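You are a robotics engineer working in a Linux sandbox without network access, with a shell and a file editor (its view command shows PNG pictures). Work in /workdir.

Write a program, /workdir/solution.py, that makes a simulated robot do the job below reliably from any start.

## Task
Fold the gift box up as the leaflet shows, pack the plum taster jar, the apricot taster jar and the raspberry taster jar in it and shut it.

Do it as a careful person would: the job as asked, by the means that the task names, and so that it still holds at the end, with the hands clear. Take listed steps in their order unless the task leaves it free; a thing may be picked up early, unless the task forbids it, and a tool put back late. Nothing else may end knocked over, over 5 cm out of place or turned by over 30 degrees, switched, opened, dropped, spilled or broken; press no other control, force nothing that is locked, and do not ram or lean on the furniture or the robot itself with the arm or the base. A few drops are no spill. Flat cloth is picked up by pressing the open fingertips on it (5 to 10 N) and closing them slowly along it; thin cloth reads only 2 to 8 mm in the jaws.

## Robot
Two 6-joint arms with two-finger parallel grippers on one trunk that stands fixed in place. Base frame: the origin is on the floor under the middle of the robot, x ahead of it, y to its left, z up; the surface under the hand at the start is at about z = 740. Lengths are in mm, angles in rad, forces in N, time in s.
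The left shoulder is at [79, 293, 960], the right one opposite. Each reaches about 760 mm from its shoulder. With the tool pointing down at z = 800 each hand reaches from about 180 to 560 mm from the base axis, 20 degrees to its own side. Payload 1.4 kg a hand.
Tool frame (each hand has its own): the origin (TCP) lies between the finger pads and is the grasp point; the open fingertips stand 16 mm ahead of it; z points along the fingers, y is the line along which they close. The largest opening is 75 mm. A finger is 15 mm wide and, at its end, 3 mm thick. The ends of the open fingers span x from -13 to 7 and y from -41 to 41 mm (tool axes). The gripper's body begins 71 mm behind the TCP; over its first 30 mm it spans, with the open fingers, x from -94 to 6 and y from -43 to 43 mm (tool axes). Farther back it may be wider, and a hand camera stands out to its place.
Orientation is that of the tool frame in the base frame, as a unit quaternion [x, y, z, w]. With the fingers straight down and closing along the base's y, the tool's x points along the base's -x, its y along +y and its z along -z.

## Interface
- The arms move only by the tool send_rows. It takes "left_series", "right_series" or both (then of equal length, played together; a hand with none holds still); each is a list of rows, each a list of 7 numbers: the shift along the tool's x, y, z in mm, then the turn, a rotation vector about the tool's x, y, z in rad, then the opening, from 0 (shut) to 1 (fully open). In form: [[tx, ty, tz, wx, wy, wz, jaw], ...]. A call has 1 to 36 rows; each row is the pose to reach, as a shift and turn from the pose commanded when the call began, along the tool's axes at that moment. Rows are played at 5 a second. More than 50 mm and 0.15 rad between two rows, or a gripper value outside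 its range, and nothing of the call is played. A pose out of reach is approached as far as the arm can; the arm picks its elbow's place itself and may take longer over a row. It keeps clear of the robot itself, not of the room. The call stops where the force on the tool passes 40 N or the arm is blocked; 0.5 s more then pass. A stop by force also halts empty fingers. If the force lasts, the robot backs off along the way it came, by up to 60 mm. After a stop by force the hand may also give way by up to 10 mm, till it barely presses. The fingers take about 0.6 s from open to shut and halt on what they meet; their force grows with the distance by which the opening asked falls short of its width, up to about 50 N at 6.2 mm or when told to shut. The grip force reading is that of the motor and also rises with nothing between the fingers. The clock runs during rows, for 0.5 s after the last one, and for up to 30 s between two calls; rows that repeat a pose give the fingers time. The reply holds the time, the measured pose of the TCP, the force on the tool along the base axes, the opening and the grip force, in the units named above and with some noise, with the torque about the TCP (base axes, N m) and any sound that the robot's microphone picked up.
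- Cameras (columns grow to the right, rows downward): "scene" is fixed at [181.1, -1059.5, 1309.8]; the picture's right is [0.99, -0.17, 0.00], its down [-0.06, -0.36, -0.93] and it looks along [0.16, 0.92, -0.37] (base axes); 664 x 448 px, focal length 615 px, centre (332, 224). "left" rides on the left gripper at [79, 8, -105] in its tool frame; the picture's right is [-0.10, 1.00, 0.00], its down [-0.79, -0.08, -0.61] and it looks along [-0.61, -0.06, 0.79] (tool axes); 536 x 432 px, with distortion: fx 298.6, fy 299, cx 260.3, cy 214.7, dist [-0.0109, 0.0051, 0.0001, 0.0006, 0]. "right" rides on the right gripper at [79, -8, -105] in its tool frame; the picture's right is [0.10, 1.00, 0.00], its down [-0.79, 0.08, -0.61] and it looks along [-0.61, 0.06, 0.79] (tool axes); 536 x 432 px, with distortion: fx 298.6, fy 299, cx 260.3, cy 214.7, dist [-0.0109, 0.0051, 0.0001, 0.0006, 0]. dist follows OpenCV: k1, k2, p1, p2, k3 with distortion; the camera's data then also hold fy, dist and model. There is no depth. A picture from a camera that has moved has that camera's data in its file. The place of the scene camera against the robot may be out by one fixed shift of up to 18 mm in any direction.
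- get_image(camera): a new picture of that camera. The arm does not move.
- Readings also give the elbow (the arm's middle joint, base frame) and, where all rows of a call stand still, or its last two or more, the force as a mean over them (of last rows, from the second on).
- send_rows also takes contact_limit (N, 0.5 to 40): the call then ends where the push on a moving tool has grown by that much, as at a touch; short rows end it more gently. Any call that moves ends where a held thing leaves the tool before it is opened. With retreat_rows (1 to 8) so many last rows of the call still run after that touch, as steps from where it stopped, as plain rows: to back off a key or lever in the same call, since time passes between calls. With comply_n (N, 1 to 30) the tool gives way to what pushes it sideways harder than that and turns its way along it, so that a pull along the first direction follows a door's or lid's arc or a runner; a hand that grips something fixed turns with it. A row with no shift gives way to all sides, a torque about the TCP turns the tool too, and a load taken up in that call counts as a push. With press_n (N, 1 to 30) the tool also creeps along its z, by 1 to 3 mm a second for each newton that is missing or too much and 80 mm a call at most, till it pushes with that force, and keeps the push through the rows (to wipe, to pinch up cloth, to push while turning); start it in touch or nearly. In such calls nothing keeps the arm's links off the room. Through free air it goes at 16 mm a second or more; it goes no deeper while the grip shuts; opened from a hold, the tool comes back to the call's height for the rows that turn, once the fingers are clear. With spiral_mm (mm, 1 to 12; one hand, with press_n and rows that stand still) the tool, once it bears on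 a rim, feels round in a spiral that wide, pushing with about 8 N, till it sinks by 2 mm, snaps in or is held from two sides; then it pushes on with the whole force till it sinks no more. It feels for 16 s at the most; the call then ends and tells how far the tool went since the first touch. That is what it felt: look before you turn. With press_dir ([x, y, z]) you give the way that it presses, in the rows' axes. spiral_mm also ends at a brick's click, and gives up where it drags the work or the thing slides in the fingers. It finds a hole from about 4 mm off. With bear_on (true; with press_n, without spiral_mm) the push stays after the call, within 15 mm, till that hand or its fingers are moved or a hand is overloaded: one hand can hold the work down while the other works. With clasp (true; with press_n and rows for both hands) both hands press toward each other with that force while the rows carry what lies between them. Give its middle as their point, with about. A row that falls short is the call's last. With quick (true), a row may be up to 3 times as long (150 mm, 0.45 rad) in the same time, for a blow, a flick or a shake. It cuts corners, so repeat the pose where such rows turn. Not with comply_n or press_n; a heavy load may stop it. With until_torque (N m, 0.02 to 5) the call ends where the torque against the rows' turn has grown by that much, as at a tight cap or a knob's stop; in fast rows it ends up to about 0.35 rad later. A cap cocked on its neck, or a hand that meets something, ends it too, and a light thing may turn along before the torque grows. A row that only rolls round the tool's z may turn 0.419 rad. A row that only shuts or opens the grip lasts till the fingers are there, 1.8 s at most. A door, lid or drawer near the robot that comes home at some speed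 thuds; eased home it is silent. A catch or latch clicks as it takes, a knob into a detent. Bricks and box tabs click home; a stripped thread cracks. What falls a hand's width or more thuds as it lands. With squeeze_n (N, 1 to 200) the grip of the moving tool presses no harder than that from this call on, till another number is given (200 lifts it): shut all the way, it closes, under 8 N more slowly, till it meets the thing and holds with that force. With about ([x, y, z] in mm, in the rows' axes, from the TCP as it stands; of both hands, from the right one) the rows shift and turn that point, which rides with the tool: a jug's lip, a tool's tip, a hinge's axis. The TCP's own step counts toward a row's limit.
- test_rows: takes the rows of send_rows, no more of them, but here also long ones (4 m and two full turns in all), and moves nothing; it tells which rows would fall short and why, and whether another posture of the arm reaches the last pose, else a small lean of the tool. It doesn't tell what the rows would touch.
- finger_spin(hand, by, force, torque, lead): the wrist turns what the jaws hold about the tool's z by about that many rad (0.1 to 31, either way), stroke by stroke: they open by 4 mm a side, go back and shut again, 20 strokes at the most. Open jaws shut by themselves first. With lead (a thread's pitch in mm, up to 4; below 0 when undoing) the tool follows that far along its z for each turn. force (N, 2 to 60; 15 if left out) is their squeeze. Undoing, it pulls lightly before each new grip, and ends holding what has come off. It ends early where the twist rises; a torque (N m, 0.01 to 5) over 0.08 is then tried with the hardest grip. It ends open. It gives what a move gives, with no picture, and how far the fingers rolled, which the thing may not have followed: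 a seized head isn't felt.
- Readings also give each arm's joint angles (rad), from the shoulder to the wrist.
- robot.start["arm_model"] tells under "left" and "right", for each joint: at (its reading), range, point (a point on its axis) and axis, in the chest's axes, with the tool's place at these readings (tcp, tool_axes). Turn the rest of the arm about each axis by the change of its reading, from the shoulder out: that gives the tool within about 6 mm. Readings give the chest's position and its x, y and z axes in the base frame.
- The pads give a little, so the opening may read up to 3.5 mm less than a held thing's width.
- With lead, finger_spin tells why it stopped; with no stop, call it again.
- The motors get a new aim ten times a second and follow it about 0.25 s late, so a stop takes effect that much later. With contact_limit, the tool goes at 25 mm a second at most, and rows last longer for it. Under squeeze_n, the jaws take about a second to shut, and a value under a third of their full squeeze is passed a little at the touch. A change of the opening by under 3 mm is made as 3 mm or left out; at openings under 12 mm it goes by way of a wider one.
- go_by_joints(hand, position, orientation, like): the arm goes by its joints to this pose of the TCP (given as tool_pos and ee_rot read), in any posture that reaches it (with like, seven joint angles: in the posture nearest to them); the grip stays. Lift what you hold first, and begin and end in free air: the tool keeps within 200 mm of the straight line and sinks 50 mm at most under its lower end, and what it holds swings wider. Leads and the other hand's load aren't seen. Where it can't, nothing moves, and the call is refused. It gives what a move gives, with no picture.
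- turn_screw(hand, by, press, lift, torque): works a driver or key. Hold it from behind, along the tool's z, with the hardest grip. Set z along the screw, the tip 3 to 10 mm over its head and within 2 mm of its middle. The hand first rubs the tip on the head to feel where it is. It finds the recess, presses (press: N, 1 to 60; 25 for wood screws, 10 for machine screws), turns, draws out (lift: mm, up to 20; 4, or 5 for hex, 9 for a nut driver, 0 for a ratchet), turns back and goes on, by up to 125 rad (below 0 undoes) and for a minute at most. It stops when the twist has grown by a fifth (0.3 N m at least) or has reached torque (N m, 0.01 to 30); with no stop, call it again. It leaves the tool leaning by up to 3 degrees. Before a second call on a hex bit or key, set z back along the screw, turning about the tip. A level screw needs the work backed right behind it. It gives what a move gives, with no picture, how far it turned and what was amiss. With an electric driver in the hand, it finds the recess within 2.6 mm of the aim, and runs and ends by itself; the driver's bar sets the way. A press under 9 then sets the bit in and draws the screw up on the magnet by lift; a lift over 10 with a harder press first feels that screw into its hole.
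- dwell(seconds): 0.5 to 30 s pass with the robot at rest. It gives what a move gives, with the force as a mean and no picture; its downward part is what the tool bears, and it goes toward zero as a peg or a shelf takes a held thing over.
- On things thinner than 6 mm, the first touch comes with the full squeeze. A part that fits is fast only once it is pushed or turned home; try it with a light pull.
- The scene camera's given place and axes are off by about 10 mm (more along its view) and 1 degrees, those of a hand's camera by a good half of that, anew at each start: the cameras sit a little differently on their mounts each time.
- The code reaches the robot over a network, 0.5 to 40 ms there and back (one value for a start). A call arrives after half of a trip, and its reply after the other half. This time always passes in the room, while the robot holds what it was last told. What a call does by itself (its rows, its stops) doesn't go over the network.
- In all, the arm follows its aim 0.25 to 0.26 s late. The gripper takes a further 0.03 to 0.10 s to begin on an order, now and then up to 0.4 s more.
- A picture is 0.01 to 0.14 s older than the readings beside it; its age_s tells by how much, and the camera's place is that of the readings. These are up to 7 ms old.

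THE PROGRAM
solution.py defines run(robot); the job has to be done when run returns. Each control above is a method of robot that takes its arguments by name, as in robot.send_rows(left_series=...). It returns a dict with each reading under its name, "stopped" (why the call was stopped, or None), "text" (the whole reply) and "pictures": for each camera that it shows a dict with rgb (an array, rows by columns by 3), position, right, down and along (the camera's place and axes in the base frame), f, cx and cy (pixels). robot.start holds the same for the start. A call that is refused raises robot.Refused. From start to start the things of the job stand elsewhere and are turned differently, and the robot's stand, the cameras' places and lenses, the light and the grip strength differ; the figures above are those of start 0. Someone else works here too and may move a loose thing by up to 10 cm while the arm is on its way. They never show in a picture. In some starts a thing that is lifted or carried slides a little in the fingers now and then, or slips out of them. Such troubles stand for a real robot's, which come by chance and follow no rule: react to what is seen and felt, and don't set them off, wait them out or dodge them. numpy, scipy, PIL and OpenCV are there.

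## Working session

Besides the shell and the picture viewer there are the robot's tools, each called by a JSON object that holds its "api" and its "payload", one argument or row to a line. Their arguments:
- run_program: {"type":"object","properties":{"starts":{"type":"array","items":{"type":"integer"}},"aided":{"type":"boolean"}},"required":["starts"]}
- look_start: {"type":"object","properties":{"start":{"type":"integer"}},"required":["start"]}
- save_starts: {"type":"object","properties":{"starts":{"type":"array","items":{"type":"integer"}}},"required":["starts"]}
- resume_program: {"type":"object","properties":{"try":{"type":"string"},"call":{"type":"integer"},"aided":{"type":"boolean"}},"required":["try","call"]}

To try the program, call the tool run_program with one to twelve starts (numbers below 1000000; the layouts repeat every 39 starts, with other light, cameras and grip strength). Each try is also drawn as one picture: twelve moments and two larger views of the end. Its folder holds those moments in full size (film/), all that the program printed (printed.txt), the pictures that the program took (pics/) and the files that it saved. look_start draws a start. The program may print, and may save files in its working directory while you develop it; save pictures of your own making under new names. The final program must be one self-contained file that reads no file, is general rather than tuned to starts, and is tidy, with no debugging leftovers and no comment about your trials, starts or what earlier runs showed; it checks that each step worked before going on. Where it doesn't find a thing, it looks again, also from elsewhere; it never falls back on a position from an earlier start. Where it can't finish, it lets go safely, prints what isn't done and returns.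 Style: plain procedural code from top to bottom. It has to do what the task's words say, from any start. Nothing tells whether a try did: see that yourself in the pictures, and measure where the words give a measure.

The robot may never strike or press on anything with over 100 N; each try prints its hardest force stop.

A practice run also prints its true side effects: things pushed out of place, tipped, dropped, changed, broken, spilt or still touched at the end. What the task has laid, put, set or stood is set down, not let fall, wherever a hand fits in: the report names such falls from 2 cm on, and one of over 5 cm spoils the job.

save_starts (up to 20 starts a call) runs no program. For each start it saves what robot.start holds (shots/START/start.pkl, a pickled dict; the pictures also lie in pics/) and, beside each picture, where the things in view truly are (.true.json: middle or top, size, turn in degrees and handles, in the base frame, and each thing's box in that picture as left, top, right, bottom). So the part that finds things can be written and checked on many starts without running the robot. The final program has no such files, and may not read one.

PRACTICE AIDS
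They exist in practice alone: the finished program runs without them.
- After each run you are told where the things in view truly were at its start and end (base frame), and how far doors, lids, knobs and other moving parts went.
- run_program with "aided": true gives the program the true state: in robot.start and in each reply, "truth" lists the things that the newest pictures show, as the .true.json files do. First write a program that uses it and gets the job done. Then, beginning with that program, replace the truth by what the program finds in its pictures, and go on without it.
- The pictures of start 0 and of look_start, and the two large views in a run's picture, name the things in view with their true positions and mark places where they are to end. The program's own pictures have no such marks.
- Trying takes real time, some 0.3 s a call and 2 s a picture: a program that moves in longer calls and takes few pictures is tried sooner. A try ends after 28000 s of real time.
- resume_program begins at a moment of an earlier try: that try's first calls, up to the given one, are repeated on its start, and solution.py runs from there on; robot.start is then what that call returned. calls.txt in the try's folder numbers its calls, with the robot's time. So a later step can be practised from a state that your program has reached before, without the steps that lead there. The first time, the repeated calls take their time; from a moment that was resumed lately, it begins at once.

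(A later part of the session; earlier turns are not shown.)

```bash
cd /workdir; python3 sm.py 076
```

```text
== 076_start4 |find_ever#0 |clear_the#10 Pl Pl Pr |place_bla#54 d d |raise_lon#73 pr pl lll fbwl ffwr |turn_box#149 cbl |fold_ears#158 pl pr lfse rfse dwir dwir |fold_side#222 rrs rrs lrs lrs |pack_jars#276 Pl Pl Pr |fold_wing#331 fwhr fwhl fwhl |shut_box#361 slr
     The box is folded, packed and shut.
     end t=763 real=715 box=[471 -32 -91] pjar=[482 -34 761] ajar=[443 5 761] rjar=[443 -71 761] front=89 tuck=88 back=91 lid=91 ro=89 lw=88 lo=90 rw=90
== 076_start6 |find_ever#0 |clear_the#10 Pr Pl Pl |place_bla#54 d d d |raise_lon#80 pl pl pr llr fbwr ffwl |turn_box#166 cbr |fold_ears#175 pl pr lfse rfse dwir |fold_side#228 rrs rrs lrs lrs |pack_jars#282 Pl Pl Pr |fold_wing#337 fwhr fwhl |shut_box#357 slr
     The box is folded, packed and shut.
     end t=734 real=691 box=[422 0 -90] pjar=[435 0 761] ajar=[395 34 761] rjar=[396 -37 761] front=90 tuck=88 back=90 lid=91 lo=89 rw=90 ro=90 lw=90
== 076_start8 |find_ever#0 |clear_the#10 Pl Pr |place_bla#41 d d |raise_lon#59 pr pr pl lll fbwl ffwr |turn_box#145 cbl |fold_ears#154 pl pr lfse rfse dwir |fold_side#210 rrs rrs lrs lrs HALT lrs |pack_jars#289 Pl Pl Pr |fold_wing#344 fwhr fwhl |shut_box#364 slr
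     #256 STOP row 10 (left hand): the force on the tool passed its limit at 40 N (t
     The box is folded, packed and shut.
     end t=744 real=708 box=[441 -45 -85] pjar=[410 -13 761] ajar=[456 -46 761] rjar=[416 -83 761] front=90 tuck=88 back=90 lid=91 ro=89 lo=90 rw=90 lw=90
== 076_start9 |find_ever#0 |clear_the#10 Pl Pr Pl |place_bla#54 d d |raise_lon#74 pr pl lll fbwl ffwr |turn_box#150 cbl |fold_ears#159 pl pr lfse rfse dwir |fold_side#212 rrs rrs lrs lrs |pack_jars#271 Pl Pl Pr |fold_wing#326 fwhr fwhl |shut_box#346 slr
     The box is folded, packed and shut.
     end t=721 real=686 box=[441 -27 -89] pjar=[458 -25 761] ajar=[414 8 761] rjar=[417 -62 761] front=89 tuck=88 back=90 lid=91 ro=89 lo=90 rw=90 lw=90
== 076_start10 |find_ever#0 |clear_the#10 Pl Pr Pl |place_bla#54 d d |raise_lon#73 pl pr llr fbwr ffwl |turn_box#149 cbr |fold_ears#158 pl pr lfse rfse dwir |fold_side#211 rrs rrs lrs lrs |pack_jars#268 Pl Pl Pr |fold_wing#323 fwhr fwhl |shut_box#343 slr
     The box is folded, packed and shut.
     end t=704 real=691 box=[437 8 -90] pjar=[451 5 761] ajar=[412 41 761] rjar=[410 -31 761] front=89 tuck=88 back=91 lid=91 ro=90 lo=90 rw=90 lw=90
== 076_start11 |find_ever#0 |clear_the#10 Pl! Pr Pl |place_bla#52 d d d |raise_lon#80 pl pl pr llr fbwr ffwl |turn_box#166 cbr |fold_ears#175 pl pr lfse rfse dwir |fold_side#228 rrs rrs lrs lrs |pack_jars#288 Pl Pl Pr |fold_wing#343 fwhr fwhl |shut_box#363 slr
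     The box is folded, packed and shut.
     end t=739 real=727 box=[431 2 -90] pjar=[444 1 761] ajar=[404 38 761] rjar=[405 -33 761] front=90 tuck=89 back=90 lid=91 lo=90 ro=89 rw=90 lw=90
== 076_start12 |find_ever#0 |clear_the#10 Pl Pl Pr |place_bla#54 d d d |raise_lon#82 pl pr llr fbwr ffwl |turn_box#158 cbr |fold_ears#167 pl pr lfse rfse dwir |fold_side#220 rrs rrs lrs lrs |pack_jars#280 Pl Pl Pr |fold_wing#335 fwhr fwhl |shut_box#355 slr
     The box is folded, packed and shut.
     end t=725 real=691 box=[445 16 -91] pjar=[419 52 761] ajar=[459 15 761] rjar=[419 -20 761] front=89 tuck=88 back=91 lid=91 lo=90 ro=90 rw=90 lw=90
== 076_start13 |find_ever#0 |clear_the#10 Pl Pl |place_bla#41 d d d |raise_lon#70 pl pl pr llr fbwr ffwl |turn_box#156 cbr |fold_ears#165 pl pr lfse rfse dwir |fold_side#218 rrs rrs lrs lrs |pack_jars#275 Pl Pl Pr |fold_wing#330 fwhr fwhl |shut_box#350 slr
     The box is folded, packed and shut.
     end t=728 real=697 box=[437 13 -90] pjar=[450 11 761] ajar=[409 51 761] rjar=[412 -24 761] front=90 tuck=88 back=91 lid=91 lo=90 rw=90 ro=89 lw=90
== 076_start14 |find_ever#0 |clear_the#10 Pr Pl |place_bla#41 d d |raise_lon#57 pr pl lll fbwl ffwr |turn_box#133 cbl cbl |fold_ears#151 pl pr lfse rfse dwir |fold_side#204 rrs rrs lrs lrs |pack_jars#258 Pl Pl Pr |fold_wing#313 fwhr fwhl |shut_box#333 slr
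     The box is folded, packed and shut.
     end t=704 real=658 box=[430 -16 -90] pjar=[447 -19 761] ajar=[402 19 761] rjar=[412 -51 761] front=89 tuck=88 back=91 lid=91 ro=90 lo=90 rw=90 lw=90
== 076_start15 |find_ever#0 |clear_the#10 Pl Pr Pl |place_bla#54 d d |raise_lon#74 pl pr llr fbwr ffwl |turn_box#153 cbr |fold_ears#162 pl pr lfse rfse dwir |fold_side#219 rrs rrs lrs lrs |pack_jars#282
     Not done: packing the jars, folding the lid's wings, shutting the lid
     end t=578 real=597 box=[422 3 -89] pjar=[505 416 758] ajar=[397 418 758] rjar=[389 -418 758] front=88 tuck=12 back=89 lid=-1 lo=90 ro=89
== 076_start16 |find_ever#0 |clear_the#10 Pl Pr Pl |place_bla#58 d d |raise_lon#77 pr pl pl lll fbwl ffwr |turn_box#163 cbl |fold_ears#172 pl pr lfse rfse dwir |fold_side#228 rrs rrs lrs lrs |pack_jars#299 Pl Pl Pr |fold_wing#354 fwhr fwhl |shut_box#374 slr
     The box is folded, packed and shut.
     end t=749 real=737 box=[442 -37 -89] pjar=[455 -40 761] ajar=[415 -2 761] rjar=[416 -74 761] front=89 tuck=88 back=91 lid=91 ro=90 lo=90 rw=90 lw=90
== 076_start17 |find_ever#0 |clear_the#10 Pl Pr Pl |place_bla#54 d d |raise_lon#74 pr pr pl lll fbwl ffwr |turn_box#160 cbl |fold_ears#169 pl pr lfse rfse dwir |fold_side#222 rrs rrs lrs lrs |pack_jars#282 Pl Pl Pr |fold_wing#337 fwhr fwhl |shut_box#357 slr slr slr
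     Not done: shutting the lid
     end t=723 real=774 box=[451 -21 -87] pjar=[419 12 761] ajar=[465 -23 761] rjar=[429 -62 761] front=90 tuck=78 back=90 lid=43 ro=89 lo=90 rw=90 lw=90
```

```bash
cd /workdir; ls; ls src; wc -l src/*; mkdir -p bak/src076 && cp src/* bak/src076/ 2>/dev/null
```

```text
__pycache__
bak
belief.sh
dev
dry.py
dry2.py
dry3.py
ident.pkl
lid.sh
m0.png
m12.png
m24.png
m36.png
mk
mk2
mont.py
pics
pr.sh
runs
shots
sm.py
solution.py
src
start0
state.sh
summ.py
t.png
a_geom.py
b_move.py
bel.py
c_see.py
cheat.py
d_fold.py
d_prep.py
dbg.py
e_side.py
f_lid.py
on.py
prim.py
sta.py
x1.py
x10.py
x11.py
x12.py
x13.py
x14.py
x15.py
x2.py
x3.py
x4.py
x5.py
x6.py
x7.py
x8.py
x9.py
   243 src/a_geom.py
   156 src/b_move.py
     1 src/bel.py
   412 src/c_see.py
     1 src/cheat.py
   167 src/d_fold.py
   182 src/d_prep.py
   117 src/dbg.py
   147 src/e_side.py
   205 src/f_lid.py
     2 src/on.py
     8 src/prim.py
     1 src/sta.py
    31 src/x1.py
    16 src/x10.py
     3 src/x11.py
    21 src/x12.py
    10 src/x13.py
     2 src/x14.py
     3 src/x15.py
    22 src/x2.py
     4 src/x3.py
    13 src/x4.py
    16 src/x5.py
    11 src/x6.py
     8 src/x7.py
    10 src/x8.py
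     9 src/x9.py
  1821 total
```

```bash
cd /workdir; cat src/a_geom.py src/b_move.py
```

```text
import re

import cv2
import numpy as np
from scipy.spatial.transform import Rotation

HANDS = ('left', 'right')
SIDE = {'left': 1, 'right': -1}
OTHER = {'left': 'right', 'right': 'left'}
TABLE = 740.0
S = {}


# ---------------------------------------------------------------- geometry

def V(*a):
    return np.array(a, float)


def unit(v):
    return v / np.maximum(np.linalg.norm(v, axis=-1, keepdims=True), 1e-9)


def norm(v):
    return float(np.linalg.norm(v))


def sincos(degrees):
    return np.sin(np.radians(degrees)), np.cos(np.radians(degrees))


def wrap(degrees):
    return (degrees + 180) % 360 - 180


def rx(degrees):
    s, c = sincos(degrees)
    return V((1, 0, 0), (0, c, -s), (0, s, c))


def ry(degrees):
    s, c = sincos(degrees)
    return V((c, 0, s), (0, 1, 0), (-s, 0, c))


def rz(degrees):
    s, c = sincos(degrees)
    return V((c, -s, 0), (s, c, 0), (0, 0, 1))


def turn(vector):
    return cv2.Rodrigues(np.array(vector, float))[0]


def turn_vector(R):
    return Rotation.from_matrix(R).as_rotvec()


ZERO, UP, LEVEL = V(0, 0, 0), V(0, 0, 1), V(1, 1, 0)
DOWN = np.diag([-1., 1, -1])


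def tool(yaw=0, lean_x=0, lean_y=0):
    """Fingers down, closing along y, turned by yaw; then leaned so that they point toward +x and +y."""
    return rx(lean_y) @ ry(-lean_x) @ rz(yaw) @ DOWN


# ---------------------------------------------------------------- the arms

Q_MIN = V(-2.5, -1.53, 0.55, -1.535, -1.535, -2.059)
Q_MAX = V(2.5, 2.05, 3.054, 1.535, 1.535, 2.059)
STIFFNESS = V(72, 72, 72, 9.6, 9.7, 10)
FRICTION_LAG = V(4, 10, 8, 4, 5, 5) / 1000


def shoulder(hand):
    return V(60, 300 * SIDE[hand], 960)


def chain(hand, q):
    """Tool position and axes, and the joints' places and axes."""
    a = np.degrees(q)
    R1 = rz(a[0])
    R2 = R1 @ ry(a[1])
    R3 = R2 @ ry(a[2] - 90)
    R4 = R3 @ ry(a[3] - 90)
    R5 = R4 @ rx(a[4])
    R6 = R5 @ rz(a[5])
    places = np.cumsum([shoulder(hand), R1 @ [20, 0, 0], R2 @ [0, 0, 264], R3 @ [245, 0, 60],
                        R4 @ [0, 0, -74], ZERO], axis=0)
    axes = V(R1[:, 2], R1[:, 1], R1[:, 1], R1[:, 1], R4[:, 0], R5[:, 2])
    return places[-1] + R6 @ [-44, 0, -166.3], R6 @ DOWN, places, axes


def jacobian(hand, q, point):
    places, axes = chain(hand, q)[2:]
    return np.cross(axes, point - places).T


def joints_for(hand, p, R):
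    """Joint angles for a tool pose; a pose too far away gives the stretched arm."""
    w = p + R @ [-44, 0, -166.3] - shoulder(hand)
    q1 = np.arctan2(w[1], w[0])
    M = rz(-np.degrees(q1)) @ R @ DOWN
    pitch = np.arctan2(M[0, 2], M[2, 2])
    u, v = np.hypot(w[0], w[1]) - 20 + 74 * np.sin(pitch), w[2] + 74 * np.cos(pitch)
    fore = np.hypot(245, 60)
    bend = np.arccos(np.clip((u * u + v * v - 264 ** 2 - fore ** 2) / (2 * 264 * fore), -1, 1))
    q2 = np.arctan2(u, v) - np.arctan2(fore * np.sin(bend), 264 + fore * np.cos(bend))
    q3 = bend + np.arctan2(60, 245)
    return V(q1, q2, q3, pitch + np.pi - q2 - q3, -np.arcsin(np.clip(M[1, 2], -1, 1)), np.arctan2(M[1, 0], M[1, 1]))


def read_pose(hand):
    reply = S['reply']
    return V(*reply[hand + '_tool_pos']), Rotation.from_quat(reply[hand + '_ee_rot']).as_matrix()


def opening(hand):
    return S['reply'][hand + '_opening']


# ---------------------------------------------------------------- the blank

def mirrored(half):
    return half + [(-x, y) for x, y in half[::-1]]


def make_panels():
    """name: (parent, a point of its crease, the way it extends from there, outline on the flat blank)."""
    notch = [(10.2 * np.cos(a), -108.7 + 10.2 * np.sin(a)) for a in np.radians([75, 45, 20, 0])]
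    tuck = [(83.8, 213.7), (83.2, 243), (81.3, 250), (76.5, 257.5), (70, 262), (62, 264)]
    ear = [(94.9, 57.5), (141.5, 57.5), (145.3, 61.3), (145.3, 91.3), (121, 105.5), (94.9, 107.5)]
    wing = [(87.1, 112), (95, 113.3), (102, 116.5), (110, 122.3), (117, 129.5), (126, 142), (133.5, 155.5),
            (133.5, 191.8), (87.1, 208)]
    panels = {'base': (None, (0, 0), (0, 0), mirrored([(98.3, -54), (98.3, 54)])),
              'front': ('base', (0, -54), (0, -1), mirrored(notch + [(94.9, -108.7), (94.9, -54)])),
              'back': ('base', (0, 54), (0, 1), mirrored([(94.9, 54), (94.9, 109)])),
              'lid': ('back', (0, 109), (0, 1), mirrored([(87.1, 109), (87.1, 213.7)])),
              'tuck': ('lid', (0, 213.7), (0, 1), mirrored(tuck))}
    for s, side in ((-1, 'left '), (1, 'right ')):
        for name, parent, crease, outline in [
                ('front ear', 'front', 94.9, [(x, -y) for x, y in ear[::-1]]),
                ('back ear', 'back', 94.9, ear),
                ('wing', 'lid', 87.1, wing),
                ('outer', 'base', 98.3, [(98.3, -55.3), (153.3, -55.3), (153.3, 55.3), (98.3, 55.3)]),
                ('top', side + 'outer', 153.3, [(153.3, -52), (160.1, -52), (160.1, 52), (153.3, 52)]),
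                ('inner', side + 'top', 160.1, [(160.1, -52), (213.2, -48.8), (213.2, 48.8), (160.1, 52)])]:
            panels[side + name] = (parent, (s * crease, 0), (s, 0), [(s * x, y) for x, y in outline[::s]])
    return panels


def along(points, step):
    """Evenly spaced points on a polyline, with their tangents."""
    P, T = [], []
        n = max(1, round(norm(b - a) / step))
        P += [a + (b - a) * (i + .5) / n for i in range(n)]
        T += [unit(b - a)] * n
    return np.array(P), np.array(T)


PANELS = make_panels()
CREASES = list(PANELS)[1:]
OUTLINES = {name: V(*[(x, y, 0) for x, y in panel[3] + panel[3][:1]]) for name, panel in PANELS.items()}
HUB = V(0, 50, 0)
RIMS = {name: along(outline, 5) for name, outline in OUTLINES.items()}


def folded(angles):
    """Turn and shift of every panel, from the flat blank to the box with these crease angles."""
    frames = {'base': (np.eye(3), ZERO)}
    for name, angle in zip(CREASES, np.radians(angles)):
        parent, (x, y), (dx, dy), _ = PANELS[name]
        R, t = frames[parent]
        M, pivot = turn((dy * angle, -dx * angle, 0)), V(x, y, 1.5)
        frames[name] = (R @ M, t + R @ (pivot - M @ pivot))
    return frames


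# ---------------------------------------------------------------- what is believed
# One Gaussian belief holds the box's pose (x, y, yaw), its crease angles, the error of the scene camera's
# pose and, for each arm, its joint offsets, the error of its mount, of its camera's aim and the joints' play.

BOX = np.arange(3)
FOLD = {name: 3 + i for i, name in enumerate(CREASES)}
FOLDS = np.arange(3, 19)
ERRORS = {'scene': np.arange(19, 25), 'left': np.arange(25, 46), 'right': np.arange(46, 67)}
PLAY = V(5, 2, 2, 2, 3, 2) / 1000


def first_belief():
    root = np.zeros((67, 67))
    root[BOX, BOX] = 20, 20, 4
    root[FOLDS, FOLDS] = .3
    root[ERRORS['scene'], ERRORS['scene']] = [12] * 3 + [.015] * 3
    for hand in HANDS:
        e, home = ERRORS[hand], V(330, 200 * SIDE[hand], 900)
        root[e, e] = np.r_[.012, .015, .015, .045, .045, .045, [6] * 3, [.008] * 3, [.012] * 3, PLAY]
        root[np.ix_(e[6:9], e[:6])] = -jacobian(hand, joints_for(hand, home, DOWN), home) @ root[np.ix_(e[:6], e[:6])]
    S['x'], S['cov'] = np.zeros(67), root @ root.T


def loosen(index, spread, value=None):
    """Widens the belief about these values; with a value it forgets the old ones."""
    if value is not None:
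        S['x'][index] = value
        S['cov'][index, :] = 0
        S['cov'][:, index] = 0
    S['cov'][index, index] += np.square(spread)


def true_pose(hand, q, x):
    e = x[ERRORS[hand]]
    p, R = chain(hand, q + e[:6] + e[15:])[:2]
    M = turn(e[9:12])
    return shoulder(hand) + e[6:9] + M @ (p - shoulder(hand)), M @ R


def joints_to_read(hand, p, R):
    e = S['x'][ERRORS[hand]]
    M = turn(e[9:12]).T
    return joints_for(hand, shoulder(hand) + M @ (p - shoulder(hand) - e[6:9]), M @ R) - e[:6] - e[15:]


def hand_pose(hand):
    return true_pose(hand, joints_for(hand, *read_pose(hand)), S['x'])


def fold(name):
    return S['x'][FOLD[name]]


def box_axes():
    return rz(S['x'][2])


def on_box(x, y, z):
    return V(S['x'][0], S['x'][1], TABLE) + box_axes() @ V(x, y, z)


def in_box(point):
    return (point - on_box(0, 0, 0)) @ box_axes()


# ---------------------------------------------------------------- moving
# A waypoint puts the tool's point t at P with the axes R and the jaws' gap, and pushes there with the force F.
# What it leaves out stays as it is. v is the longest step per row and n the least number of rows.

TIP = V(-2, 0, 16)


def to(P=None, R=None, gap=None, F=None, t=None, v=20, n=1):
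    return dict(P=P, R=R, gap=gap, F=F, t=t, v=v, n=n)


def at(hand):
    p, R = hand_pose(hand)
    return p + R @ S['aim'][hand]['t']


def take_up_readings(hand):
    """Makes the hand's present pose its aim, as the robot does after a stop."""
    p, R = hand_pose(hand)
    S['sent'][hand] = read_pose(hand)
    S['lag'][hand] = np.zeros(6)
    S['aim'][hand].update(P=p + R @ S['aim'][hand]['t'], R=R, F=ZERO)


def steps(start, waypoints):
    a, out = dict(start), []
    for w in waypoints:
        if w['t'] is not None:
            a.update(P=a['P'] + a['R'] @ (w['t'] - a['t']), t=w['t'])
        b = {key: a[key] if w[key] is None else w[key] for key in a}
        spin = turn_vector(a['R'].T @ b['R'])
        n = int(np.ceil(max(w['n'], norm(b['P'] - a['P']) / w['v'], norm(spin) / .12, norm(b['F'] - a['F']) / 4) - 1e-6))
        for u in np.arange(1, n + 1) / n:
            out.append({key: a[key] + (b[key] - a[key]) * u for key in ('P', 'gap', 'F', 't')})
            out[-1]['R'] = a['R'] @ turn(spin * u)
        a = b
    return out


def step_joints(hand, step):
    return joints_to_read(hand, step['P'] - step['R'] @ step['t'], step['R'])


def slack(hand, P, R, t=TIP):
    """How far the joints stay from their limits in this pose (rad)."""
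    q = step_joints(hand, dict(P=P, R=R, t=t))
    return min((q - Q_MIN).min(), (Q_MAX - q).min())


def commands(hand, waypoints):
    """The poses to command so that the soft, sticky joints follow the waypoints and press as asked."""
    before, out = step_joints(hand, S['aim'][hand]), []
    for step in steps(S['aim'][hand], waypoints):
        q = step_joints(hand, step)
        S['lag'][hand] = np.clip(S['lag'][hand] + 3 * (q - before), -FRICTION_LAG, FRICTION_LAG)
        give = jacobian(hand, q, step['P']).T @ step['F'] / 1000 / STIFFNESS
        out.append((*chain(hand, np.clip(q + S['lag'][hand] + give, Q_MIN, Q_MAX))[:2], step['gap']))
        before, S['aim'][hand] = q, step
    return out


def bridged(hand, poses):
    """The poses with as many between them as the limit on a row's length asks."""
    (p0, R0), out = S['sent'][hand], []
    for p, R, gap in poses:
        spin = turn_vector(R0.T @ R)
        n = int(max(norm(p - p0) / 48, norm(spin) / .145)) + 1
        out += [(p0 + (p - p0) * u, R0 @ turn(spin * u), gap) for u in np.arange(1, n + 1) / n]
        p0, R0 = p, R
    return out


def move(plans, carrying=False, **options):
    """Plays {hand: waypoints}; tells whether the move ran to its end."""
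    paths = {hand: bridged(hand, commands(hand, waypoints)) for hand, waypoints in plans.items()}
    while paths:
        count, series = min(36, max(map(len, paths.values()))), {}
        for hand, path in paths.items():
            p0, R0 = S['sent'][hand]
            series[hand + '_series'] = [[*map(float, (p - p0) @ R0), *map(float, turn_vector(R0.T @ R)), float(gap / 75)]
                                        for p, R, gap in (path + path[-1:] * count)[:count]]
        S['reply'] = S['robot'].send_rows(**series, **options)
        S['clicks'] += S['reply']['text'].count('click')
        stop = S['reply']['stopped'] or ''
        short = ' '.join(text for key, text in S['reply'].items() if 'out of reach' in key)
        row = re.search(r'row (\d+)', stop or short)
        count = int(row[1]) if row else count
        for hand, path in paths.items():
            S['sent'][hand] = path[:count][-1][:2]
        paths = {hand: path[count:] for hand, path in paths.items() if path[count:]}
        S['adrift'] |= bool(stop or short)
        if 'held thing left' in stop and not carrying:
            for hand in HANDS:
                poses = paths.get(hand, [(*S['sent'][hand], S['aim'][hand]['gap'])])
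                S['sent'][hand] = read_pose(hand)
                paths[hand] = bridged(hand, poses)
        elif stop or short and 'short by 0.0 mm' not in short:
            for hand in HANDS if stop else plans:
                take_up_readings(hand)
            return False
    return True


class Halted(Exception):
    """A move that the following ones depend on has ended early."""


def go(hand, *waypoints, **options):
    if not move({hand: waypoints}, **options):
        raise Halted


def missing_force(hand):
    """The level force that it would take to bring the hand from where it is held back to its aim."""
    J = jacobian(hand, step_joints(hand, S['aim'][hand]), S['aim'][hand]['P'])
    return 1000 * np.linalg.solve(J / STIFFNESS @ J.T, (S['aim'][hand]['P'] - at(hand)) * LEVEL) * LEVEL


def open_jaws(hand, gap):
    S['aim'][hand]['gap'] = gap
    move({hand: [to(n=3)]}, squeeze_n=200)


def swing(hand, P, R):
    """Goes by the joints through free air, which also sets the commanded pose exactly."""
    aim = dict(S['aim'][hand], P=P, R=R, F=ZERO, t=TIP)
    p, R = chain(hand, step_joints(hand, aim))[:2]
    S['reply'] = S['robot'].go_by_joints(hand=hand, position=p.tolist(), orientation=Rotation.from_matrix(R).as_quat().tolist())
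    S['aim'][hand], S['sent'][hand], S['lag'][hand] = aim, (p, R), np.zeros(6)


def rest(hand, gap=None):
    return to(V(270, 320 * SIDE[hand], 930), DOWN, gap, ZERO, TIP, v=45)


def withdraw():
    """Lets go and brings both hands out of the box's way, first along their fingers, then up."""
    move({hand: [to(F=ZERO)] for hand in HANDS})
    for hand in sorted(HANDS, key=lambda hand: -at(hand)[2]):
        if 3 < opening(hand) < 65:
            open_jaws(hand, opening(hand) + 10)
        P = S['aim'][hand]['P'] - 60 * S['aim'][hand]['R'][:, 2]
        if norm(P - rest(hand)['P']) > 80:
            move({hand: [to(P), to(P * LEVEL + 970 * UP, tool(0, 25), t=TIP, v=30)]})
        move({hand: [to(V(330, 280 * SIDE[hand], 970), tool(0, 20), v=45), rest(hand)]})


def wake(robot):
    S.update(robot=robot, reply=robot.start, sent={}, lag={}, mount={}, clicks=0, latched={}, adrift=False,
             aim={hand: dict(gap=75., t=TIP) for hand in HANDS})
    first_belief()
    for hand in HANDS:
        take_up_readings(hand)
        S['mount'][hand] = fit_mount(robot.start['pictures'][hand], *read_pose(hand), opening(hand))
```

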